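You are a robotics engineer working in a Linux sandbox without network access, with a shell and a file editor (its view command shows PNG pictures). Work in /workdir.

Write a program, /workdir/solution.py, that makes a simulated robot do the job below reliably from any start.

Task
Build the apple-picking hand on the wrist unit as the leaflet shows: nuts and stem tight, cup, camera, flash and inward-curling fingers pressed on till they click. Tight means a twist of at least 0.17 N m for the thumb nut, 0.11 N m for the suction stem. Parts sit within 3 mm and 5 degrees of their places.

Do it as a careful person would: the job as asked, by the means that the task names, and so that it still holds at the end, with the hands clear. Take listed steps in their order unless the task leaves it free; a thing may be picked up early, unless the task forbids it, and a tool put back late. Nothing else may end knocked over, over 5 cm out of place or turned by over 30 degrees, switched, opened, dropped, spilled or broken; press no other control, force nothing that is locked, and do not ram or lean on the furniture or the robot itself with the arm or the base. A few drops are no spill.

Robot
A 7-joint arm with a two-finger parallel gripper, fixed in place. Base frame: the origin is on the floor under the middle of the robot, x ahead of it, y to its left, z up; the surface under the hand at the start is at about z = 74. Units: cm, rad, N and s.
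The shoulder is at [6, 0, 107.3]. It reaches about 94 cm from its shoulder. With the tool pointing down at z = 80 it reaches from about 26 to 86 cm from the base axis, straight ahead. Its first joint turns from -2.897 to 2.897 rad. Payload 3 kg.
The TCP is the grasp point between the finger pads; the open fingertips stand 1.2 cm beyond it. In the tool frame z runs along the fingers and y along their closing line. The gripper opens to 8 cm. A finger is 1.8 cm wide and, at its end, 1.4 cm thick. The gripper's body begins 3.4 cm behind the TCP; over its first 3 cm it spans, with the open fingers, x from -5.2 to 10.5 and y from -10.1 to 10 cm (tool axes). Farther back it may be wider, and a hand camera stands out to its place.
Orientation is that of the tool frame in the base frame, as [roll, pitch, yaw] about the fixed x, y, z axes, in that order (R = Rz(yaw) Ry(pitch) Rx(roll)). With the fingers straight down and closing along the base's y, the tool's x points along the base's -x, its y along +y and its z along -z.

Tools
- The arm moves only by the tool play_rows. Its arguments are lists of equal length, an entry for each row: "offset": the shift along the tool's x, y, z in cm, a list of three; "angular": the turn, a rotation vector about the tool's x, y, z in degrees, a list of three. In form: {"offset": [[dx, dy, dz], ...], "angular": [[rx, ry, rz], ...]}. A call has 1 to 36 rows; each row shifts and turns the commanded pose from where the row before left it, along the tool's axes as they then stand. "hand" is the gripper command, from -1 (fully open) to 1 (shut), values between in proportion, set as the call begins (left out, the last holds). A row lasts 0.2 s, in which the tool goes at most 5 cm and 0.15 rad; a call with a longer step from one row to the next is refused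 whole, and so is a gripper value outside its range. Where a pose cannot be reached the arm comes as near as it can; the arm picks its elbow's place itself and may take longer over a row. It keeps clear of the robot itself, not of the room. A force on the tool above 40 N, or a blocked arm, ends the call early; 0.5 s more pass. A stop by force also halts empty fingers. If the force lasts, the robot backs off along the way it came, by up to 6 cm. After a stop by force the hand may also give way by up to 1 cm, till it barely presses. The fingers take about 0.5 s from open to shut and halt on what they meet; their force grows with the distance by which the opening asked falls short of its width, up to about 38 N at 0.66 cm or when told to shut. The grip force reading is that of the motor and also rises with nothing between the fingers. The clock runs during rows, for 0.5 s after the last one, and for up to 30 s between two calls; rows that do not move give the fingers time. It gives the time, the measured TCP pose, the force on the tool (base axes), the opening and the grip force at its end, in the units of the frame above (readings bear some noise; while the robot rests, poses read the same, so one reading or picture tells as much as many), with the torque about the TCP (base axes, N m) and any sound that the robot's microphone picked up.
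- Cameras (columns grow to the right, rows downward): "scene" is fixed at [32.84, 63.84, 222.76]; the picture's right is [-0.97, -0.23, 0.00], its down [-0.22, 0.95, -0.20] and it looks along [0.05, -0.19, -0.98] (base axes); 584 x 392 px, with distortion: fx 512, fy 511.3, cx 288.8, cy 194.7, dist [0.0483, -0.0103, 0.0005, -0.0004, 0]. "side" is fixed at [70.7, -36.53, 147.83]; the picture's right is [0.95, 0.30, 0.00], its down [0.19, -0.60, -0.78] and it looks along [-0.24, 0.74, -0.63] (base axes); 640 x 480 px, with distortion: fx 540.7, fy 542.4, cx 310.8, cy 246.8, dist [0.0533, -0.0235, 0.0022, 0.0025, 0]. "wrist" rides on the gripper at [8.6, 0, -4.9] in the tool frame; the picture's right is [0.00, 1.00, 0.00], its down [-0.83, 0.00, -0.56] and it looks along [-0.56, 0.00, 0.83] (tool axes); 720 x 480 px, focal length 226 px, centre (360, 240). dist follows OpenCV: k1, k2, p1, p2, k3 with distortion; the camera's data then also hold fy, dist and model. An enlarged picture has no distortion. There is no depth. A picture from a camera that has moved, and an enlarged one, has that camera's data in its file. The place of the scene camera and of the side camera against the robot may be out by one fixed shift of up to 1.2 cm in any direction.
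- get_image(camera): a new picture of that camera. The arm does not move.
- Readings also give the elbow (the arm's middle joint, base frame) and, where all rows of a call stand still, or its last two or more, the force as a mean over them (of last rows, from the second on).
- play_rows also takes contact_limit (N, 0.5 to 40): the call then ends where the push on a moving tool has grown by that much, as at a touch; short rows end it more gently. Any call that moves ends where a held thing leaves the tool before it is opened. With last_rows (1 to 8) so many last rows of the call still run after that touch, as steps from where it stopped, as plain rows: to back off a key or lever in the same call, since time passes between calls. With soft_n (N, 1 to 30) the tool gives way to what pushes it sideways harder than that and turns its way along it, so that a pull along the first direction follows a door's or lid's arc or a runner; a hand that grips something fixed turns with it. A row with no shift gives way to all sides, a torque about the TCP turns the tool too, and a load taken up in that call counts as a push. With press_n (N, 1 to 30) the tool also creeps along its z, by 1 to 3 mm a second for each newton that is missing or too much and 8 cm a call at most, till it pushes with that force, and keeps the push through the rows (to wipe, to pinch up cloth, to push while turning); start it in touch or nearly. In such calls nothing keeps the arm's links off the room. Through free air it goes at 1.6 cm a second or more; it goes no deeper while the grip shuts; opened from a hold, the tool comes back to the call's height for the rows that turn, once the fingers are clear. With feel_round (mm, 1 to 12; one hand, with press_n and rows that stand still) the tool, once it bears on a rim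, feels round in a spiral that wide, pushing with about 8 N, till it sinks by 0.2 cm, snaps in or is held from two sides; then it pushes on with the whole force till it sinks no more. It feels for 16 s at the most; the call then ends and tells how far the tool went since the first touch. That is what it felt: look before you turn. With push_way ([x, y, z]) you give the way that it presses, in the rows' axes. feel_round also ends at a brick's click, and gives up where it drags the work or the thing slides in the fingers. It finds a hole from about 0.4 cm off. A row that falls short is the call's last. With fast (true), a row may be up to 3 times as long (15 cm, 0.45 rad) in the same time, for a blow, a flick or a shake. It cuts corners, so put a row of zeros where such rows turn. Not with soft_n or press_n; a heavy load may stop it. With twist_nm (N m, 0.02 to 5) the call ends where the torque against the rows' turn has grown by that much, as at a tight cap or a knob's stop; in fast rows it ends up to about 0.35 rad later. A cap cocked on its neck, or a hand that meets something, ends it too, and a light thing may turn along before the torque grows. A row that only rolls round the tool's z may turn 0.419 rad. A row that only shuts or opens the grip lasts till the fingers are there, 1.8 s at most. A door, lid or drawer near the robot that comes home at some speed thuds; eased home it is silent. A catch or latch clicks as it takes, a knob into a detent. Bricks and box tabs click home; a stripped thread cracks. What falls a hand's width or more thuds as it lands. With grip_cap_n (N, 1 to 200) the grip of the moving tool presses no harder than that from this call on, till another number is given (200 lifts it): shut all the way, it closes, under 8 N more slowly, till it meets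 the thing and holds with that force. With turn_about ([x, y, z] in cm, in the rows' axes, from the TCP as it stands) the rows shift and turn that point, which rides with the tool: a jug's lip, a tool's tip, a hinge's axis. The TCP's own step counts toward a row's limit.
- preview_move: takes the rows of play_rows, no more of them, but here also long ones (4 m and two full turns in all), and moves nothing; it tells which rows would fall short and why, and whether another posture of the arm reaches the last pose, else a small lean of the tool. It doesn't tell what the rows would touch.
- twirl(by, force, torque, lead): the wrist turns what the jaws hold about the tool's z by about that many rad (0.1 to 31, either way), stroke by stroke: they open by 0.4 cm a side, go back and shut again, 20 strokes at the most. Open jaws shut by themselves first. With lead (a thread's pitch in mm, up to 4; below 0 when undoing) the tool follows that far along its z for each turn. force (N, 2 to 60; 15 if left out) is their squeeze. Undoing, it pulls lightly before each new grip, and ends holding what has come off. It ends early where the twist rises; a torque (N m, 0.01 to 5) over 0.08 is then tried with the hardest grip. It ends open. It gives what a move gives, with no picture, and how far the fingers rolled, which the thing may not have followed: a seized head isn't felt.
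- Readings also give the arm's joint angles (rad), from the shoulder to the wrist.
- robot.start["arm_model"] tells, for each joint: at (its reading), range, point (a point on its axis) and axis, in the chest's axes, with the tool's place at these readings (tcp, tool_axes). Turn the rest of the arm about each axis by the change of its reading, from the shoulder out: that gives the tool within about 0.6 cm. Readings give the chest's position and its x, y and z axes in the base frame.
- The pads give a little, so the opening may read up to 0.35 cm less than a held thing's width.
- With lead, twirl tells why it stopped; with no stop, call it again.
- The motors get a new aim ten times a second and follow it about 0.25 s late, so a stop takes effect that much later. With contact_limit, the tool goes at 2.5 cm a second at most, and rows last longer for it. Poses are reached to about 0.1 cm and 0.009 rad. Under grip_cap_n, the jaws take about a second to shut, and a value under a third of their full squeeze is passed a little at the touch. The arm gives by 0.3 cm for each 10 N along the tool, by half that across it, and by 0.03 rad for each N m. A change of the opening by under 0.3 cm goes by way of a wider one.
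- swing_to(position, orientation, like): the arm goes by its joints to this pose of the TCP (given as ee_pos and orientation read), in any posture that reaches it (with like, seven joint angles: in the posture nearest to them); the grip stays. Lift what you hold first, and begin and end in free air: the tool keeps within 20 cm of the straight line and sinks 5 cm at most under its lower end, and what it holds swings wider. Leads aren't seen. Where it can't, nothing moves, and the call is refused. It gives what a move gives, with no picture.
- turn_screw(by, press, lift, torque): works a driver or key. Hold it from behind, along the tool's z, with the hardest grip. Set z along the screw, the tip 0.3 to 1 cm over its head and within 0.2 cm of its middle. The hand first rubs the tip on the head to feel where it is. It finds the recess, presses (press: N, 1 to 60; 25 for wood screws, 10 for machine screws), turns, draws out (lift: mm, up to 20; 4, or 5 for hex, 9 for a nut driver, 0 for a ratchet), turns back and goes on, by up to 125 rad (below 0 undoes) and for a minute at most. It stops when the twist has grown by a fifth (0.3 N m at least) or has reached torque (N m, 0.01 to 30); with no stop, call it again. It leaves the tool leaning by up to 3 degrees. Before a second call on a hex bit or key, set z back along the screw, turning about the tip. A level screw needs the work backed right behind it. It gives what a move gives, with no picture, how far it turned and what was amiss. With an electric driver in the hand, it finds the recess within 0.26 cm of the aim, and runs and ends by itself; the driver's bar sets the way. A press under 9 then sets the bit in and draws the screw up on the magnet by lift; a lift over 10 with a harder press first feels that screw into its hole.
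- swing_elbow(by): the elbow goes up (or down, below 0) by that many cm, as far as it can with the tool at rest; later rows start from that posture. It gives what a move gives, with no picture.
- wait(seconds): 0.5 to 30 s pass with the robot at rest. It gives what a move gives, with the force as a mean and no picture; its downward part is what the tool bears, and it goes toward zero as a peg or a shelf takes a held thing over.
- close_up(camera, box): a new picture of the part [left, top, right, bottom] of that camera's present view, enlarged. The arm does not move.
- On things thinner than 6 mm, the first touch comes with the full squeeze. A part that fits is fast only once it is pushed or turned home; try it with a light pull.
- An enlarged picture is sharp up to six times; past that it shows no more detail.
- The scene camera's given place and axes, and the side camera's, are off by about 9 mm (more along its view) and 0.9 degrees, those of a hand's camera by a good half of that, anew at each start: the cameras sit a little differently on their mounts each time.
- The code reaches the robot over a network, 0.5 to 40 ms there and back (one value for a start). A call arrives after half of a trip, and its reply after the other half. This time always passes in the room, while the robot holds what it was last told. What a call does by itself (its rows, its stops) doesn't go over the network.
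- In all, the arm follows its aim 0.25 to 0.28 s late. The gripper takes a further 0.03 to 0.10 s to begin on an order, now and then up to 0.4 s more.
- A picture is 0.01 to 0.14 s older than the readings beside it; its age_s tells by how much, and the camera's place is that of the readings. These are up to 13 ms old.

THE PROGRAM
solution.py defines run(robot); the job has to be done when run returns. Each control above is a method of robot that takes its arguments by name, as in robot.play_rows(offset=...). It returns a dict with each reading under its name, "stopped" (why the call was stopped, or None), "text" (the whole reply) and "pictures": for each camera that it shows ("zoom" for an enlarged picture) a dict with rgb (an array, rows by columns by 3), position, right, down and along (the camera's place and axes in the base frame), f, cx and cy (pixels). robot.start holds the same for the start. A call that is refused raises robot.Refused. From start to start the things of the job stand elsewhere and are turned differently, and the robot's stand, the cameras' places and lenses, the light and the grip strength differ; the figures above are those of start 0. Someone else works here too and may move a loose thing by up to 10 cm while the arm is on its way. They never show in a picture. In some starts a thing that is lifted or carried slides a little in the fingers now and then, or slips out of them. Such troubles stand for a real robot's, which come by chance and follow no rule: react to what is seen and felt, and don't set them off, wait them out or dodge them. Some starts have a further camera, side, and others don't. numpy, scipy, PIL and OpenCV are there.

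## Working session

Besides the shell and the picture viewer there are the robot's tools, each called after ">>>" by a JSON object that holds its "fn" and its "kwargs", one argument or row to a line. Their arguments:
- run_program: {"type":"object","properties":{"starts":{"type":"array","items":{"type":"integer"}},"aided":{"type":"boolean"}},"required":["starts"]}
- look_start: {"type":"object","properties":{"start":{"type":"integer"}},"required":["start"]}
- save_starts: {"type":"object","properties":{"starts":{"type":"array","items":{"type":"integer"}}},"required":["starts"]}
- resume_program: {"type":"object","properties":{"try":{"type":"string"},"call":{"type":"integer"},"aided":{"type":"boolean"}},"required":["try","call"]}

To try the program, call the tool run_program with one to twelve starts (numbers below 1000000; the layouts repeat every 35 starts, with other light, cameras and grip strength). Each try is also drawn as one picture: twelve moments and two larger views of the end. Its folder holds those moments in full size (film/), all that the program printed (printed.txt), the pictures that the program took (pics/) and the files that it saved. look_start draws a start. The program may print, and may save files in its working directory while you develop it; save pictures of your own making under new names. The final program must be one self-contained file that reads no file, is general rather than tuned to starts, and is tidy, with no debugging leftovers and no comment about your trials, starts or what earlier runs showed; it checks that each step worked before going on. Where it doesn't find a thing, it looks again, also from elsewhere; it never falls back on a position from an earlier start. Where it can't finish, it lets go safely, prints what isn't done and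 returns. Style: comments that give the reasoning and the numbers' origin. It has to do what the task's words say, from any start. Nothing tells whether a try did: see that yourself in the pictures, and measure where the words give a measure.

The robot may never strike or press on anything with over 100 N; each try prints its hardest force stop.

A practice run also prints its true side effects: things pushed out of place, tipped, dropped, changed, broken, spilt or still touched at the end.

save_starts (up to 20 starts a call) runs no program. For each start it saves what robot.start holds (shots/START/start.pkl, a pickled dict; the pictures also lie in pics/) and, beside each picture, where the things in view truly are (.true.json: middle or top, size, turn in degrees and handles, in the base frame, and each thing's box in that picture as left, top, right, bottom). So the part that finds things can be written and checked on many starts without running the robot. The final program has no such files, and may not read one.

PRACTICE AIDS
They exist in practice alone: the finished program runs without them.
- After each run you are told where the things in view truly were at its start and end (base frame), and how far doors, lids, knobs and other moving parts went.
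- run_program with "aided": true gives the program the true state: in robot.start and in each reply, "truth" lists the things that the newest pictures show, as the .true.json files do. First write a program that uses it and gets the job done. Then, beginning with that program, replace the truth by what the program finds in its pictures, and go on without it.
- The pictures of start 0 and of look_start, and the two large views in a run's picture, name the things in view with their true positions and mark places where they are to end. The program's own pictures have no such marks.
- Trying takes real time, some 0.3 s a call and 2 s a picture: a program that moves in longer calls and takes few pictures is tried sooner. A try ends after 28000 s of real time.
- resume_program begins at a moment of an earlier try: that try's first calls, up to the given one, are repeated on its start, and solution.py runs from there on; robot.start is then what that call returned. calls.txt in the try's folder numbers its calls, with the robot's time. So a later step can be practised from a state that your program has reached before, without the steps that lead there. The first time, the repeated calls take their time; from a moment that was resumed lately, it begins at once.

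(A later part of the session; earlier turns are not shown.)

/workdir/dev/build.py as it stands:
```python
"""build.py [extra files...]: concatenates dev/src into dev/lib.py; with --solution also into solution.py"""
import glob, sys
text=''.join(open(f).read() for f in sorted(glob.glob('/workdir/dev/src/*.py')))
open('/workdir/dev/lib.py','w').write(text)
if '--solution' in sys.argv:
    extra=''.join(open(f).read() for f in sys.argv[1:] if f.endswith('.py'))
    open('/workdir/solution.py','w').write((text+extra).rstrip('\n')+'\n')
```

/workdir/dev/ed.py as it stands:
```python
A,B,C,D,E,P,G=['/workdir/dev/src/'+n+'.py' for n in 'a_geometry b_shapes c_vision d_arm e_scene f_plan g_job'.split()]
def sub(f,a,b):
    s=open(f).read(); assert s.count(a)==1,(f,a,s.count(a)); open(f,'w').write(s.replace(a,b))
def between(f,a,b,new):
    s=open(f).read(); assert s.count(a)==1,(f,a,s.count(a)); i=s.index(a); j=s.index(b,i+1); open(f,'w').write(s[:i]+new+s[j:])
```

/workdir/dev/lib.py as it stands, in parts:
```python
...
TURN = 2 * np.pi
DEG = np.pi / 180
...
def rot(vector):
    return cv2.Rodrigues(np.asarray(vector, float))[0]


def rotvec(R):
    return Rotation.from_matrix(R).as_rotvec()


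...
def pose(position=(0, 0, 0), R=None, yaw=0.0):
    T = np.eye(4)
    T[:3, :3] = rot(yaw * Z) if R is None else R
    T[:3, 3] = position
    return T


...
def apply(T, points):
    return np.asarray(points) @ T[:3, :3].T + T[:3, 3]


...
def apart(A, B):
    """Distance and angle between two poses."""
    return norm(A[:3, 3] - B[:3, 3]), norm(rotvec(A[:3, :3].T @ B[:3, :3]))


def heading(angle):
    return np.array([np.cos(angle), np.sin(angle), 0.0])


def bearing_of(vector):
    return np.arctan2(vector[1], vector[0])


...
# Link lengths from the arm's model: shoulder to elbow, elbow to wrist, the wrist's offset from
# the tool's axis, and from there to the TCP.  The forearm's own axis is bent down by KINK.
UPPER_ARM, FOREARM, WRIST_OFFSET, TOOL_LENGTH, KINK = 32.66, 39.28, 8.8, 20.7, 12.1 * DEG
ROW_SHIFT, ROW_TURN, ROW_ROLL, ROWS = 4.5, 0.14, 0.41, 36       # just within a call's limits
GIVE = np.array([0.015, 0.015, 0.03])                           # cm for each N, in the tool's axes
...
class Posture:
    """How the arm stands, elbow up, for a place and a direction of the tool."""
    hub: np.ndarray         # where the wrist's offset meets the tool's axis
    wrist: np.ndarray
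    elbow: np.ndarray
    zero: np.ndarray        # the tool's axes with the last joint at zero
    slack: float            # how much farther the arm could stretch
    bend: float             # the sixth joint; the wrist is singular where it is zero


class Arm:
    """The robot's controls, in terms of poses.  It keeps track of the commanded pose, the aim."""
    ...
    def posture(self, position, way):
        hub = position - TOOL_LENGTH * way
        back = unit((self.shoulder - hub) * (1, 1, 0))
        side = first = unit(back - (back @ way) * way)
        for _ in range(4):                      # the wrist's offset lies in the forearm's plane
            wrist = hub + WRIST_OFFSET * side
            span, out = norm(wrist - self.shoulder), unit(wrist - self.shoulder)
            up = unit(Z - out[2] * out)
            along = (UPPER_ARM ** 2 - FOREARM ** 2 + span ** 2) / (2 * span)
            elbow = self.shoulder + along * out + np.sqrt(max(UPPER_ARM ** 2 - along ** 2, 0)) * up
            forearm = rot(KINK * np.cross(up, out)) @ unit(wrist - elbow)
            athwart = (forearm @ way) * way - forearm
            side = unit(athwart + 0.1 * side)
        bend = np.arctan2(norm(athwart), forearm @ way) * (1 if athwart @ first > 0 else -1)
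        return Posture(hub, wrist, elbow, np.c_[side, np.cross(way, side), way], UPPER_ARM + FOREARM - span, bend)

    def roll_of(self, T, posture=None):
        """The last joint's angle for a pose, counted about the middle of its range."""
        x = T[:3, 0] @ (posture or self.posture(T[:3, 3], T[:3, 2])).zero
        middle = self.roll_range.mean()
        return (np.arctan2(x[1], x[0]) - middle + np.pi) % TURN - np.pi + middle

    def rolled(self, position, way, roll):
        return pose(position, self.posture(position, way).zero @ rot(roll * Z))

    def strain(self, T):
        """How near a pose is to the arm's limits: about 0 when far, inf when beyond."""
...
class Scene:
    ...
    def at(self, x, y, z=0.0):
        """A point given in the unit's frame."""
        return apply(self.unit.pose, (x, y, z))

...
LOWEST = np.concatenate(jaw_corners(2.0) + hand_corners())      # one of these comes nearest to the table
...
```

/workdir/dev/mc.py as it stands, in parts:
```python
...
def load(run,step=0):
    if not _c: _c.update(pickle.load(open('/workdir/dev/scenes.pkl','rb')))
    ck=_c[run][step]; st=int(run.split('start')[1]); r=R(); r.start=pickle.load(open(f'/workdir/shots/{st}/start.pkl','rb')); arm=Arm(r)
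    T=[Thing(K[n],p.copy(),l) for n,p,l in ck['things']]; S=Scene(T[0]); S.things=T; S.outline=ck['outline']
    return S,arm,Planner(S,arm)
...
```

```bash
cd /workdir && cat dev/src/f_plan.py
```

```text
# ---------------------------------------------------------------- planning

# The arm errs by 0.1 cm and the seeing by less; the body and the leaflet are modelled more roughly.
HAND_MARGINS, LEAFLET_MARGIN = np.repeat((0.18, 0.5), 4), 0.8   # for the jaws' and the body's solids
PAD = (0.9, -0.65, 1.2)                                         # half width; from, to along the tool's z
LOWEST = np.concatenate(jaw_corners(2.0) + hand_corners())      # one of these comes nearest to the table
STEEPEST = 62 * DEG                                             # the tool's lean; more lays the wrist on the table
TALLEST = 11.0                                                  # a standing finger


@dataclass(eq=False)
class Seat:
    """A part's place on the unit.

    guide:  the height at which it meets what leads it there.
    early:  how far over its place it is let go, or stops on its thread.
    click:  whether it is pressed on.
    torque: for a screwed part, the least twist that counts as tight; grip is the TCP's height on it.
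    """
    kind: Kind
    pose: np.ndarray
    guide: float
    early: float = 0.0
    click: bool = False
    torque: float = 0.0
    grip: float = 0.0


def seats():
    """The leaflet's steps 2 to 9, in the unit's frame."""
    def out(radius, bearing, z):
        return pose(radius * heading(bearing) + z * Z, yaw=bearing)

    # The gear slides its last 4 mm by itself, since the jaws can't follow between the channels.
    # The screwed parts are gripped so high that the turning jaws pass over their neighbours.
    return ([Seat(GEAR, out(0, 0, DISC_TOP), 10.8, early=0.4)]
            + [Seat(KNUCKLE, out(3.8, a, DISC_TOP), 7.35) for a in CHANNELS]
            + [Seat(COVER, out(0, STUDS[0], 7.45), 10.8)]
            + [Seat(NUT, out(STUD_CIRCLE, a, 8.03), 9.45, early=0.6, torque=0.17, grip=2.85) for a in STUDS]
            + [Seat(STEM, out(0, 0, 9.65), 10.8, early=0.4, torque=0.11, grip=2.3),
               Seat(CUP, out(0, 0, 11.84), 12.8, click=True),
               Seat(CAMERA, out(-PEG_OUT, 0, BRACKET_TOP), 5.8, click=True),
               Seat(FLASH, out(PEG_OUT, 0, BRACKET_TOP), 5.8, click=True)]
            + [Seat(FINGER, out(4.6, a, 8.2), 9.6, click=True) for a in CHANNELS])


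@dataclass(eq=False)
class Grasp:
    pose: np.ndarray        # of the tool, in the part's frame
    width: float
    cost: float = 0.0
    rough: bool = False     # whether the part may turn as the jaws close


def tools_round(kind, middle, line, way, pitches, backs):
    """Tool poses at a point of a part, pitched from a way about the closing line and drawn back.

    Each comes with the part's surface between the pads, in the tool's frame.
    """
    surface = np.r_[kind.shape.edge, kind.shape.face]
    for pitch, back in itertools.product(np.radians(pitches), backs):
        z = rot(pitch * line) @ way
        T = pose(middle - back * z, np.c_[np.cross(line, z), line, z])
        p = apply(inv(T), surface)
        yield T, back, p[(np.abs(p[:, 0]) < PAD[0]) & (p[:, 2] > PAD[1]) & (p[:, 2] < PAD[2])]


@functools.cache
def grasps(kind):
    """All grasps at a kind's holds: from every side round the closing line, at several depths."""
    found = []
    for middle, line, width, cost in kind.holds:
        for y in (line, -line)[:2 if kind.fold else 1]:
            for T, back, p in tools_round(kind, middle, y, unit(y[2] * y - Z), range(0, 360, 15), np.arange(6) * 0.3):
                touched = [p[side * p[:, 1] > width / 2 - 0.07] for side in (1, -1)]
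                if min(map(len, touched)) < 3 or np.abs(p[:, 1]).max() > width / 2 + 0.2:
                    continue
                # A firm grasp touches along some length, and not just with the pads' very ends.
                span = min(norm(np.ptp(t[:, ::2], axis=0)) for t in touched)
                depth = min(PAD[2] - t[:, 2].min() for t in touched)
                if span > 0.55 and depth > 0.4:
                    weak = 1.5 * max(0, 1.2 - span) + 2 * max(0, 1.1 - depth)
                    found.append(Grasp(T, width, cost + 0.3 * back + weak))
    return found


def rough_grasps(thing):
    """Grasps with level jaws from all round, that take a part however it lies.

    They are the worse the less the pads meet it face to face, and the less they reach over it.
    A long part swivels into line with the pads, and would slide out if taken aslant near an end.
    """
    kind, found, down = thing.kind, [], -thing.pose[2, :3]
    first = unit(np.cross(down, np.eye(3)[np.argmin(np.abs(down))]))            # square to one of its sides
    lines = [rot(a * DEG * down) @ first for a in range(0, 360, 15)]
    middles = [hold[0] for hold in kind.holds] if kind.shape.radius > 4 else [kind.shape.centre]
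    pitches = (0, 12, -12, 24, -24, 38, -38, 55, -55)
    for middle, y in itertools.product(np.unique(middles, axis=0), lines):
        for T, _, p in tools_round(kind, middle, y, down, pitches, (0.3, 0.8, 1.3, 1.8)):
            if len(p) > 20:
                low, high = p[:, 1].min(), p[:, 1].max()
                a, b = p[p[:, 1] < low + 0.15], p[p[:, 1] > high - 0.15]
                askew = norm((a.mean(0) - b.mean(0))[::2]) / (high - low)
                breadth = min(np.ptp(touched @ T[:3, :3].T @ np.cross(y, down)) for touched in (a, b))
                depth = PAD[2] - max(a[:, 2].min(), b[:, 2].min())
                risk = high - low + norm(np.cross(middle - kind.shape.centre, down))
                if askew < 0.8 and depth > 0.4 and 0.8 < risk < 7:
                    cost = 3 * askew + 2.5 / max(breadth, 0.3) + 3 * max(0, 1.1 - depth) + 0.5 * risk
                    found.append(Grasp(T @ pose((low + high) / 2 * Y), high - low, cost, rough=True))
    return found


def tips(kind, rest, line):
    """The poses, tipped about a line, in which a part may be let go and will drop into that rest.

    Its weight must still be rising 10 degrees farther on.  Each pose is given in the
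    frame of the resting part, with a cost that grows with the angle and the fall.
    """
    found = [(pose(), 0.0)]
    for step in (10 * DEG, -10 * DEG):
        poses = [kind.set_down(rest[:3, :3] @ rot(k * step * line)) for k in range(9)]
        heights = [apply(T, kind.shape.centre)[2] for T in poses]
        for k in itertools.takewhile(lambda k: heights[k - 1] < heights[k] < heights[k + 1], range(1, 8)):
            found.append((inv(poses[0]) @ poses[k], 0.7 * k + 2 * (heights[k] - heights[0])))
    return found


@functools.cache
def hand_skin(opening):
    return Shape([(corners, ANY) for corners in jaw_corners(opening) + hand_corners()], step=0.5).skin


@functools.lru_cache(2000)
def swept_hand(narrowest, widest, sweep):
    """The space that the hand takes with its jaws between two openings, moving by sweep in its own axes."""
    solids = [np.r_[a, b] for a, b in zip(jaw_corners(narrowest), jaw_corners(widest))] + hand_corners()
    return Solids([np.r_[corners, corners + sweep] for corners in solids])


def legs(way):
    """Start and run of each leg of a way out, which leads through its offsets and then straight up."""
    corners = [np.zeros(3), *way, way[-1] + 15 * Z]
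    return [(a, b - a) for a, b in zip(corners, corners[1:])]


def link_balls(T, posture):
    """Balls (middles, radii) that cover the wrist and the forearm, whose end bulges 13 cm to the left."""
    ends = [apply(T, -15 * Z), posture.hub, apply(T, -26 * Z), (posture.hub + posture.wrist) / 2]
    forearm = [posture.wrist + (posture.elbow - posture.wrist) * t for t in (0, 0.15, 0.3, 0.45, 0.6)]
    bulge = [middle + 7.5 * posture.zero[:, 1] for middle in forearm[:3]]
    return np.array(ends + forearm + bulge), np.array([5.5, 6, 6, 6.5] + [7.5] * 5 + [6] * 3)


def lean_of(tools):
    """How far tool poses are from pointing straight down."""
    return np.arccos(np.clip(-tools[..., 2, 2], -1, 1))


def lean_cost(lean):
    return 3 * lean + 0.7 * (lean > 0.1)


class Obstacles:
    """The skins of some things near a place, and the table."""

    def __init__(self, things, near, table=-np.inf):
        points = np.concatenate([np.c_[thing.skin, np.full(len(thing.skin), LEAFLET_MARGIN * (thing.kind is LEAFLET))]
                                 for thing in things] + [np.zeros((0, 4))])
        close = norm((points[:, :3] - near)[:, :2]) < 24
        self.points, self.margins = points[close, :3], points[close, 3]
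        self.coarse = points[thinned(points[:, :3], 2.0), :3]
        self.table = table

    def _gap(self, solids, T, margins=0.0, enough=-np.inf):
        """The least distance of the points from those solids.  A sample is tried first for one under enough."""
        lowest = apply(T, solids.corners)[:, 2].min()
        for stride in (23, 1):
            i = stride * np.flatnonzero(self.points[::stride, 2] > lowest - 1)
            p = apply(inv(T), self.points[i])
            near = ((p > solids.corners.min(0) - 1.5) & (p < solids.corners.max(0) + 1.5)).all(1)
            gap = (solids.distances(p[near]) - margins - self.margins[i[near], None]).min(initial=1.0)
            if gap < enough:
                break
        return gap

    def hand_gap(self, T, narrowest, widest, way):
        """The room that is left round the hand on that way out, beyond its margins."""
        hand = swept_hand(narrowest, widest, (0, 0, 0))
        gap = min(apply(T, hull.points)[:, 2].min() - self.table - margin
                  for hull, margin in zip(hand.hulls, HAND_MARGINS))
        for start, run in legs(way):
            if gap > 0:
                hand = swept_hand(narrowest, widest, tuple(np.round(run @ T[:3, :3], 1)))
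                gap = min(gap, self._gap(hand, shifted(T, start), HAND_MARGINS, enough=0))
        return gap

    def lets_out(self, thing, way):
        """Whether a part gets out that way, coming no nearer to anything than it is."""
        shape, T = thing.kind.shape, thing.pose
        least = min(0.15, self._gap(shape, T) - 0.08)
        if least < -0.35 and thing.upright:     # a peg sticks in it, and that leads straight up
            return len(way) == 1
        return all(self._gap(Solids([np.r_[hull.points, hull.points + run @ T[:3, :3]] for hull in shape.hulls]),
                             shifted(T, start)) > least for start, run in legs(way))

    def links_clear(self, T, posture):
        middles, radii = link_balls(T, posture)
        high = self.coarse[self.coarse[:, 2] > (middles[:, 2] - radii).min() - 1]
        return (middles[:, 2] - radii > self.table + 0.5).all() and (norm(high[:, None] - middles) > radii + 1).all()

    def hides(self, point, eye):
        to_eye, p = eye - point, self.points - point
        share = np.clip(p @ to_eye / (to_eye @ to_eye), 0, 1)
        return (norm(p - share[:, None] * to_eye) < 0.4).any()


@dataclass
class End:
    """The hand at one end of a transfer, the part in it and at rest, and the open and laden hand's ways out."""
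    pose: np.ndarray
    part: np.ndarray
    opening: float
    way_open: list
    way_laden: list
    cost: float
    rest: np.ndarray = None


@dataclass
class Transfer:
    thing: Thing
    grasp: Grasp
    pick: End
    put: End
    seat: Seat = None       # None where the part is only set down elsewhere


@dataclass
class Drag:
    """The shut jaws, in that pose, bear on a part's top and draw it along the run."""
    thing: Thing
    pose: np.ndarray
    run: np.ndarray


@dataclass
class Site:
    """Where a part is picked or put: its poses that serve alike, what is round it, its own ways out.

    The hand may lean up to lean there.  On the table the part may be let go a little tipped.
    """
    kind: Kind
    poses: np.ndarray
    around: Obstacles
    ways: list
    lean: float
    picking: bool
    tipping: bool = False
    known_tips: dict = field(default_factory=dict)

    def stances(self, grasp):
        """For each pose and tip that the lean allows: the cost, the part at rest and the part in the hand."""
        line = tuple(grasp.pose[:3, 1])
        if line not in self.known_tips:
            self.known_tips[line] = tips(self.kind, self.poses[0], np.array(line)) if self.tipping else [(pose(), 0)]
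        found = []
        for tip, cost in self.known_tips[line]:
            parts = self.poses @ tip
            leans = lean_of(parts @ grasp.pose)
            found += [(cost + lean_cost(leans[k]), self.poses[k], parts[k]) for k in np.flatnonzero(leans < self.lean)]
        return found


class Planner:
    """Chooses grasps and ways that keep the hand, the wrist and the part off everything else."""

    def __init__(self, scene, arm):
        self.scene, self.arm = scene, arm
        self.shunned = []   # tool poses that have gone wrong

    def _end(self, site, part, T, grasp):
        """The hand at T on the part in that pose, if there is room for it."""
        around, back = site.around, -T[:3, 2]
        ways = [[4 * Z]] if back[2] > 0.99 else [[4 * back], [4 * Z], [4 * unit(back * (1, 1, 0))]]
        laden = next((way for way in site.ways if around.hand_gap(T, grasp.width, grasp.width, way) > 0), None)
        if laden is None or not around.links_clear(T, self.arm.posture(T[:3, 3], T[:3, 2])):
            return None
        thing = Thing(site.kind, part)
        itself = Obstacles([thing], thing.place)
        cost = (len(laden) > 1) + (site.picking and around.hides(thing.middle, apply(T, (8.6, 0, -9))))
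        best = None
        for spare, way in itertools.product((1.6, 0.8), ways):
            opening = min(grasp.width + spare, 8.0)
            gap = around.hand_gap(T, opening, opening, way)
            end = End(T, part, opening, way, laden, cost + 3 * max(0, 0.4 - gap) + 0.5 * (site.picking and spare < 1))
            if gap > 0 and (not best or end.cost < best.cost - 0.1) and itself.hand_gap(T, opening, opening, way) > 0:
                best = end
        return best

    def _best_end(self, site, grasp, bound):
        """The cheapest end for a grasp at a site, if one is cheaper than the bound."""
        options = []
        for cost, rest, part in site.stances(grasp):
            T = part @ grasp.pose
            if cost < bound and (LOWEST @ T[2, :3]).min() + T[2, 3] > self.scene.table:
                failures = sum(d < 1.5 and a < 0.5 for d, a in (apart(T, bad) for bad in self.shunned))
                options.append((cost + self.arm.strain(T) + (0, 3, np.inf)[min(failures, 2)], rest, part))
        best = None
        for cost, rest, part in sorted(options, key=lambda option: option[0]):
            if cost > bound - 0.3 * bool(best):
                break
            end = self._end(site, part, part @ grasp.pose, grasp)
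            if end and cost + end.cost < bound:
                best, end.cost, end.rest = end, cost + end.cost, rest
                bound = end.cost
        return best

    def transfer(self, thing, goals, seat=None, lean=STEEPEST, ignoring=(), held=None, rough=False):
        """The cheapest way to bring a thing to one of those poses, or None.  Held is a grasp in use."""
        scene, kind, up = self.scene, thing.kind, [4 * Z]
        goal, at_pick = Thing(kind, goals[0]), scene.besides(thing, *ignoring)
        at_put = at_pick if seat else scene.besides(thing)
        # On the unit the part is meant to touch what is built; only loose things hinder it there.
        if not Obstacles([t for t in at_put if t.loose or not seat], goal.place).lets_out(goal, up):
            return None
        put_site = Site(kind, goals, Obstacles(at_put, goal.place, scene.table), [up], lean, False, not (seat or rough))
        pick_site = Site(kind, thing.pose @ kind.twins()[:1 if rough else None],
                         Obstacles(at_pick, thing.place, scene.table), [up], STEEPEST, True)
        if not held and not pick_site.around.lets_out(thing, up):   # first out sideways from under a bracket
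            outward = bearing_of(thing.place - scene.unit.place)
            slides = [[0.3 * Z, 0.3 * Z + 4 * heading(outward + a * DEG)] for a in (0, 30, -30, 60, -60, 90, -90)]
            pick_site.ways = [way for way in slides if pick_site.around.lets_out(thing, way)][:3]

        ranked = []
        for grasp in [held] if held else rough_grasps(thing) if rough else grasps(kind):
            least_pick = 0 if held else min((cost for cost, *_ in pick_site.stances(grasp)), default=np.inf)
            least_put = min((cost for cost, *_ in put_site.stances(grasp)), default=np.inf)
            ranked.append((grasp.cost + least_pick + least_put, least_put, grasp))
        best, bound, patience = None, 35.0, 8
        for least, least_put, grasp in sorted(ranked, key=lambda entry: entry[0]):
            patience -= bool(best)
            if least > bound - 0.3 or patience < 0:
                break
            pick = None if held else self._best_end(pick_site, grasp, bound - grasp.cost - least_put)
            spent = grasp.cost + (pick.cost if pick else 0)
            put = (held or pick) and self._best_end(put_site, grasp, bound - spent)
            if put:
                best, bound = Transfer(thing, grasp, pick, put, seat), spent + put.cost
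        return best

    def _comfort(self, thing, spots):
        """How far spots are from other things and from the table's edge, less what they lack of easy reach."""
        points = np.concatenate([other.skin[::8, :2] for other in self.scene.besides(thing)])
        room = np.minimum([norm(points - spot[:2]).min(initial=20) for spot in spots], 1.5 * self.scene.inland(spots))
        return room - 2 * np.maximum(0, np.abs(norm((spots - self.arm.shoulder)[:, :2]) - 55) - 15)

    def free_spots(self, thing):
        """A few spots of bare table, as roomy and as near to this thing as may be."""
        spots = grid(self.scene.unit.place, 55, 2.0)
        spots = spots[self.scene.inland(spots) > 8]
        worth = self._comfort(thing, spots) - 0.1 * norm(spots - thing.place)
        chosen = []
        for _ in range(3):
            chosen.append(spots[np.argmax(worth)])
            worth[norm(spots - chosen[-1]) < 10] = -np.inf
        return chosen

    def _has_room(self, T, around, opening):
        """Whether the hand takes that pose with ease and gets out of it upward."""
        return (self.arm.strain(T) < 2.5 and around.links_clear(T, self.arm.posture(T[:3, 3], T[:3, 2]))
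                and around.hand_gap(T, opening, opening, [Z]) > 0)

    def parking(self, thing, rests, **terms):
        """A transfer that sets a thing down on a free spot, in the first of those attitudes that can be had.

        A part is stood up by a hand that leans over its top end, camera first; a lying one is pointed to suit.
        """
        for rest, spot in itertools.product(rests, self.free_spots(thing)):
            goals = pose(spot) @ yaws(24) @ thing.kind.set_down(rest[:3, :3])
            if abs(rest[2, 2]) < 0.8:
                around = Obstacles(self.scene.besides(thing), spot)
                goals = goals[[self._has_room(pointing_down(spot + Z, bearing_of(T[:3, 2]), -30 * DEG), around, 4.0)
                               for T in goals]]
            plan = len(goals) and self.transfer(thing, goals, **terms)
            if plan:
                return plan
        return None

    def drag(self, thing):
        """A way to draw a part that the jaws can't get round toward more room or easier reach; or None."""
        scene, skin = self.scene, thing.skin
        around = Obstacles(scene.besides(thing), thing.place, scene.table)
        top = skin[np.argmax(skin[:, 2] - 0.7 * norm((skin - skin.mean(0))[:, :2]))]
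        runs = 6 * yaws(16)[:, :3, 0]
        runs = [run for run in runs[np.argsort(-self._comfort(thing, top + runs))[:7]]
                if around.lets_out(thing, [0.3 * Z, 0.3 * Z + run])]
        for pitch, run, bearing in itertools.product((0, 20, -20, 40, -40), runs[:3], range(0, 360, 15)):
            T = pointing_down(top, bearing * DEG, pitch * DEG) @ pose((PAD[0] * np.sign(pitch), 0, -PAD[2]))
            if self._has_room(T, around, 0) and all(around.hand_gap(at, 0, 0, [run]) > 0 for at in (T, shifted(T, Z))):
                return Drag(thing, T, run)
        return None

    def _hinders(self, other, plan):
        """Whether the hand or the part would meet that other thing in a transfer."""
        for end in (plan.pick, plan.put):
            alone, T = Obstacles([other], end.pose[:3, 3]), end.pose
            if not (alone.links_clear(T, self.arm.posture(T[:3, 3], T[:3, 2]))
                    and alone.hand_gap(T, end.opening, end.opening, end.way_open) > 0
                    and alone.hand_gap(T, plan.grasp.width, plan.grasp.width, end.way_laden) > 0
                    and alone.lets_out(Thing(plan.thing.kind, end.part), end.way_laden)):
                return True
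        return False

    def _first_of(self, attempts, waiting):
        """The first attempt's transfer that can be had; or one that takes away a loose part which bars it."""
        loose = [thing for thing in self.scene.besides(*waiting) if thing.loose and thing.parked < 2]
        for attempt in attempts:
            plan = attempt(ignoring=())
            bold = attempt(ignoring=loose) if plan is None and loose and len(waiting) < 3 else None
            if bold:                            # it may do to take away the tall ones
                bold = attempt(ignoring=[thing for thing in loose if thing.kind is FINGER]) or bold
                for thing in loose:
                    if plan is None and self._hinders(thing, bold):
                        plan = self._clearing(thing, waiting)
            if plan:
                return plan
        return None

    def _clearing(self, thing, waiting):
        return self._first_of([functools.partial(self.parking, thing, [pose()] + thing.sides()),
                               functools.partial(self.parking, thing, [thing.pose], rough=True)], waiting + [thing])

    def next_move(self, thing, seat, target):
        """The next move toward seating that thing: the seating itself, or a move that prepares it."""
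        if seat.torque:                         # the hand must be free to turn all round the thread
            tools = [pointing_down(apply(target, seat.grip * Z), a) for a in np.arange(24) * TURN / 24]
            for other in self.scene.besides(thing):
                alone = Obstacles([other], target[:3, 3])
                if other.loose and min(alone.hand_gap(T, 2.0, 4.0, [Z]) for T in tools) < 0:
                    return self._clearing(other, [thing])
        seating = functools.partial(self.transfer, thing, shifted(target, seat.early * Z) @ thing.kind.twins(), seat)
        parking = functools.partial(self.parking, thing)
        # A part that can't go on as it is gripped is stood up on a free spot first.  One that can't
        # be stood up from where it is, is laid on its side there, or at least brought there somehow.
        attempts = [functools.partial(seating, 32 * DEG),
                    functools.partial(parking, [] if thing.parked and thing.upright else [pose()]),
                    seating,
                    functools.partial(parking, thing.sides()),
                    functools.partial(parking, [] if thing.parked else [thing.pose], rough=True)]
        return self._first_of(attempts, [thing]) or (None if thing.parked else self.drag(thing))

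    def safe_heights(self, path, opening, held=None, in_hand=None):
        """For each pose of a path, a height of the TCP at which all passes 1.5 cm over everything."""
        scene, cell, half = self.scene, 0.5, 200
        origin = scene.unit.place[:2] - half * cell

        def cells(points):
            return tuple(np.clip((points[:, :2] - origin) / cell, 0, 2 * half - 1).astype(int).T)

        # The floor of this map lies over any part, since one may have been moved unseen,
        # and a part that is lost may have come to stand on any other.
        tops = np.full((2 * half, 2 * half), scene.table + TALLEST, np.float32)
        lost = max([kind.shape.corners[:, 2].max() for kind in scene.missing() if kind in PARTS], default=0)
        for thing in scene.besides(held):
            np.maximum.at(tops, cells(thing.skin), thing.skin[:, 2] + lost * (thing.kind in PARTS))
        tops = cv2.dilate(tops, cv2.getStructuringElement(cv2.MORPH_ELLIPSE, (11, 11))) + 1.5
        carried = np.r_[hand_skin(round(opening * 2) / 2), apply(in_hand, held.kind.shape.skin) if held else [Z]]
        underside = np.r_[lathe((0.9, -0.45), (0.5, -0.9), n=12), [-Z]]
        heights = []
        for T in path:
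            middles, radii = link_balls(T, self.arm.posture(T[:3, 3], T[:3, 2]))
            points = np.r_[apply(T, carried), (middles[:, None] + radii[:, None, None] * underside).reshape(-1, 3)]
            heights.append(T[2, 3] + (tops[cells(points)] - points[:, 2]).max())
        return np.array(heights)
```

```bash
cd /workdir/dev && export OMP_NUM_THREADS=1 OPENBLAS_NUM_THREADS=1 && cat > e2.py <<'E'
from ed import *
sub(D, """    elbow: np.ndarray
    zero: np.ndarray        # the tool's axes with the last joint at zero
""", """    elbow: np.ndarray
    forearm: np.ndarray     # the direction of its axis
    zero: np.ndarray        # the tool's axes with the last joint at zero
""")
sub(D, """        return Posture(hub, wrist, elbow, np.c_[side, np.cross(way, side), way], UPPER_ARM + FOREARM - span, bend)
""", """        zero = np.c_[side, np.cross(way, side), way]
        return Posture(hub, wrist, elbow, forearm, zero, UPPER_ARM + FOREARM - span, bend)
""")
sub(D, """and from there to the TCP.  The forearm's own axis is bent down by KINK.
UPPER_ARM, FOREARM, WRIST_OFFSET, TOOL_LENGTH, KINK = 32.66, 39.28, 8.8, 20.7, 12.1 * DEG
""", """and from there to the TCP.  The first two links' own axes are bent by the kinks.
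UPPER_ARM, FOREARM, WRIST_OFFSET, TOOL_LENGTH = 32.66, 39.28, 8.8, 20.7
UPPER_KINK, KINK = 14.6 * DEG, 12.1 * DEG
""")
sub(D, """    def rolled(self, position, way, roll):
""", """    def upright_joints(self):
        \"\"\"The joint angles for the tool's present pose with the elbow straight up.\"\"\"
        posture = self.posture(self.at[:3, 3], self.at[:3, 2])
        bearing = bearing_of(posture.wrist - self.shoulder)
        out, upper, forearm = heading(bearing), posture.elbow - self.shoulder, posture.forearm
        pitch = np.arctan2(upper @ out, upper[2]) - UPPER_KINK
        level, wrist_axis = np.cross(Z, out), posture.zero[:, 1]
        twist = np.arctan2(np.cross(level, wrist_axis) @ forearm, level @ wrist_axis)
        roll = self.roll_of(self.at, posture)
        roll = np.clip(roll + TURN * round((self.last_joint - roll) / TURN), *self.roll_range)
        return np.array([bearing, pitch, 0, np.arctan2(forearm @ out, forearm[2]) - pitch, twist, posture.bend, roll])

    def rolled(self, position, way, roll):
""")
E
python3 e2.py && cd .. && python3 dev/build.py && cat > dev/t_swing.py <<'E'
import sys,pickle
sys.path.insert(0,'/workdir/dev')
from lib import *
from scipy.optimize import least_squares
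np.set_printoptions(precision=2,suppress=True,linewidth=200)
class R: start=pickle.load(open('/workdir/shots/14/start.pkl','rb'))
arm=Arm(R); M=R.start['arm_model']; C=np.array(R.start['chest position'])
def fk(q):
    T=pose(np.array(M['tcp'])+C, np.array(M['tool_axes']).T)
    for k in range(6,-1,-1):
        p=np.array(M['point'][k])+C; T=pose(p,rot(np.array(M['axis'][k])*(q[k]-M['at'][k])))@pose(-p)@T
    return T
rng=np.random.default_rng(0); res=[]; errs=[]
for i in range(400):
    b=rng.uniform(-1.2,1.5); r=rng.uniform(36,80)
    lean=rng.choice([0,0,rng.uniform(0,62)])*DEG; a=rng.uniform(0,TURN)
    way=-Z*np.cos(lean)+heading(a)*np.sin(lean)
    T=arm.rolled(np.r_[arm.shoulder[:2],rng.uniform(87,100)]+r*heading(b),way,rng.uniform(-3,1.6))
    if not np.isfinite(arm.strain(T)): continue
    arm.at=T; arm.last_joint=arm.roll_of(T); q0=arm.upright_joints(); errs.append(apart(fk(q0),T))
    def err(q,q3):
        F=fk(q); return np.r_[(F-T)[:3,3],20*rotvec(F[:3,:3]@T[:3,:3].T),20*(q[2]-q3)]
    q=q0=least_squares(err,q0,args=(0,)).x; s=rng.choice([-1,1]); row=[]
    for q3 in np.arange(0.2,1.61,0.2):
        sol=least_squares(err,q,args=(s*q3,)); q=sol.x
        if sol.cost>0.01: row.append((np.nan,)*3); continue
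        Ts=[fk(q0+t*(q-q0)) for t in (0.25,0.5,0.75)]
        row.append((max(apart(F,T)[0] for F in Ts), max((apply(T,LOWEST)[:,2].min()-apply(F,LOWEST)[:,2].min()) for F in Ts), np.abs(q-q0).max()))
    res.append(row)
print('fk err',np.max(errs,0),len(errs)); res=np.array(res)
for k,n in enumerate(('stray','sink','maxjoint')): print(n,'median',np.nanmedian(res[:,:,k],0),'max',np.nanmax(res[:,:,k],0))
x=res.reshape(-1,3); x=x[np.isfinite(x[:,0])]
print('stray/maxjoint^2',np.percentile(x[:,0]/x[:,2]**2,[50,90,100]),'sink',np.percentile(x[:,1]/x[:,2]**2,[50,90,100]))
for lo in (0.3,0.5,0.8,1.2,1.6,2,2.5): 
    m=(x[:,2]>lo)&(x[:,2]<lo*1.3); print(lo,m.sum(),x[m,:2].max(0) if m.any() else '')
E
python3 dev/t_swing.py
```

```text
fk err [2.81 0.03] 380
stray median [ 0.08  0.36  0.92  1.91  3.73  6.7  11.93 19.63] max [ 0.25  1.06  2.62  6.1  10.98 15.91 22.79 33.07]
sink median [ 0.08  0.34  0.85  1.81  3.51  6.11 10.4  16.01] max [ 0.23  0.93  2.18  4.31  7.71 11.46 17.06 26.53]
maxjoint median [0.2 0.4 0.6 0.8 1.  1.2 1.4 1.6] max [0.27 0.62 1.03 1.37 2.34 2.75 3.01 3.23]
stray/maxjoint^2 [ 3.86  7.07 12.31] sink [3.55 6.01 9.86]
0.3 0 
0.5 375 [2.62 2.09]
0.8 441 [7.47 6.85]
1.2 414 [19.42 16.72]
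1.6 35 [33.07 26.53]
2 15 [31.76 23.31]
2.5 9 [31.11 20.91]
```

```bash
cd /workdir && cat > dev/t_tw2.py <<'E'
import re,glob,numpy as np
np.set_printoptions(precision=2,suppress=True,linewidth=250)
for f in sorted(glob.glob('runs/01[5-9]*/log.txt')):
    seq=[];kind=None; out=[]; on=False
    for l in open(f):
        m=re.search(r'measure (thumb nut|suction stem)',l)
        if m: kind=m[1]
        if 'grip=200' in l and 'offs=5' in l: seq=[]; on=True; continue
        m=re.search(r'\. (play|wait).* Tz (\S+) w (\S+)',l)
        if m and on: seq.append((m[1],float(m[2])))
        m=re.search(r'\] tighten (\S+)',l)
        if m and on:
            on=False; d=np.array([t for k,t in seq if k=='play']); least=0.17 if kind=='thumb nut' else 0.11
            w=np.convolve(d,np.ones(3)/3,'valid') if len(d)>=3 else np.zeros(1)
            hit=np.flatnonzero(w>least+0.07)
            out.append('%s n%d st%.2f dy%.2f pk%.2f @%s'%(kind[0],len(d),float(m[1]),w.max(),d.max(),hit[0]+3 if len(hit) else '-'))
    if out: print(f.split('/')[1][:12].ljust(12),' | '.join(out))
E
python3 dev/t_tw2.py | cut -c1-330
```

```text
015_start10  t n14 st0.21 dy0.38 pk0.41 @11 | t n24 st0.25 dy0.46 pk0.48 @8 | t n13 st0.25 dy0.46 pk0.52 @8 | s n2 st0.18 dy0.00 pk0.15 @-
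015_start13  t n14 st0.22 dy0.38 pk0.47 @9 | t n14 st0.21 dy0.36 pk0.46 @9 | t n12 st0.25 dy0.46 pk0.56 @8 | s n5 st0.17 dy0.18 pk0.20 @-
015_start15  t n48 st0.19 dy0.36 pk0.47 @11 | s n7 st0.16 dy0.17 pk0.20 @-
015_start16  t n8 st0.23 dy0.26 pk0.37 @8 | t n7 st0.29 dy0.26 pk0.29 @7 | s n8 st0.16 dy0.16 pk0.18 @-
015_start17  t n21 st0.23 dy0.48 pk0.50 @9 | t n19 st0.35 dy0.48 pk0.55 @13 | t n16 st0.23 dy0.47 pk0.53 @12 | s n2 st0.15 dy0.00 pk0.16 @-
015_start3   t n53 st0.21 dy0.38 pk0.39 @9 | t n50 st0.21 dy0.38 pk0.43 @9 | s n3 st0.17 dy0.14 pk0.19 @-
016_start12  t n30 st0.22 dy0.39 pk0.46 @15 | t n13 st0.22 dy0.38 pk0.40 @8 | t n12 st0.23 dy0.35 pk0.36 @9 | s n6 st0.23 dy0.18 pk0.22 @-
016_start4   t n46 st0.21 dy0.42 pk0.45 @8 | t n10 st0.28 dy0.30 pk0.31 @7 | t n33 st0.21 dy0.37 pk0.44 @6 | s n7 st0.19 dy0.17 pk0.30 @-
016_start5   t n12 st0.24 dy0.36 pk0.39 @7 | t n22 st0.23 dy0.40 pk0.43 @14 | t n10 st0.25 dy0.34 pk0.38 @8 | s n5 st0.18 dy0.20 pk0.23 @5
016_start7   t n27 st0.24 dy0.53 pk0.60 @12 | t n22 st0.23 dy0.46 pk0.55 @10 | t n11 st0.24 dy0.45 pk0.52 @6 | s n1 st0.19 dy0.00 pk0.22 @-
016_start8   t n16 st0.29 dy0.49 pk0.58 @10 | t n15 st0.27 dy0.52 pk0.57 @10 | t n13 st0.24 dy0.41 pk0.46 @8 | s n11 st0.22 dy0.20 pk0.24 @11
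016_start9   t n45 st0.18 dy0.41 pk0.48 @10 | t n93 st0.21 dy0.33 pk0.41 @11 | t n45 st0.21 dy0.34 pk0.42 @8 | t n51 st0.19 dy0.36 pk0.40 @8 | t n42 st0.22 dy0.30 pk0.35 @3 | s n3 st0.15 dy0.15 pk0.19 @-
017_start10  t n10 st0.23 dy0.29 pk0.40 @10 | t n12 st0.24 dy0.34 pk0.44 @8 | t n25 st0.22 dy0.50 pk0.53 @7 | s n5 st0.20 dy0.17 pk0.18 @-
017_start13  t n22 st0.24 dy0.45 pk0.46 @18 | t n24 st0.24 dy0.45 pk0.49 @13 | t n18 st0.24 dy0.43 pk0.48 @7 | s n3 st0.15 dy0.19 pk0.22 @3
017_start15  t n45 st0.15 dy0.37 pk0.42 @15 | t n54 st0.24 dy0.31 pk0.40 @12 | t n11 st0.25 dy0.32 pk0.45 @10 | t n14 st0.22 dy0.30 pk0.32 @11 | s n11 st0.18 dy0.19 pk0.26 @11
017_start16  t n45 st0.20 dy0.41 pk0.44 @16 | t n45 st0.20 dy0.38 pk0.41 @14 | t n23 st0.21 dy0.39 pk0.40 @8 | s n5 st0.16 dy0.13 pk0.18 @-
017_start17  t n12 st0.24 dy0.39 pk0.43 @9 | t n15 st0.30 dy0.42 pk0.46 @9 | t n12 st0.23 dy0.40 pk0.45 @7 | s n2 st0.17 dy0.00 pk0.14 @-
017_start3   t n21 st0.22 dy0.30 pk0.40 @8 | t n52 st0.17 dy0.36 pk0.42 @7 | t n12 st0.21 dy0.27 pk0.39 @3 | t n54 st0.18 dy0.39 pk0.44 @18 | t n44 st0.24 dy0.33 pk0.37 @3 | s n4 st0.15 dy0.14 pk0.17 @-
019_start14  t n27 st0.23 dy0.38 pk0.41 @14 | t n45 st0.17 dy0.34 pk0.45 @11 | t n32 st0.24 dy0.27 pk0.30 @12 | t n46 st0.20 dy0.35 pk0.41 @19 | s n12 st0.15 dy0.16 pk0.18 @-
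019_start18  t n20 st0.22 dy0.42 pk0.51 @9 | t n22 st0.23 dy0.53 pk0.57 @15 | t n17 st0.21 dy0.48 pk0.52 @5 | s n5 st0.17 dy0.16 pk0.18 @-
019_start19  t n45 st0.18 dy0.39 pk0.43 @10 | t n88 st0.18 dy0.34 pk0.40 @3 | t n87 st0.21 dy0.31 pk0.37 @3 | t n19 st0.22 dy0.36 pk0.41 @8 | t n46 st0.18 dy0.34 pk0.43 @8 | t n90 st0.19 dy0.32 pk0.38 @3 | s n7 st0.16 dy0.15 pk0.17 @-
```

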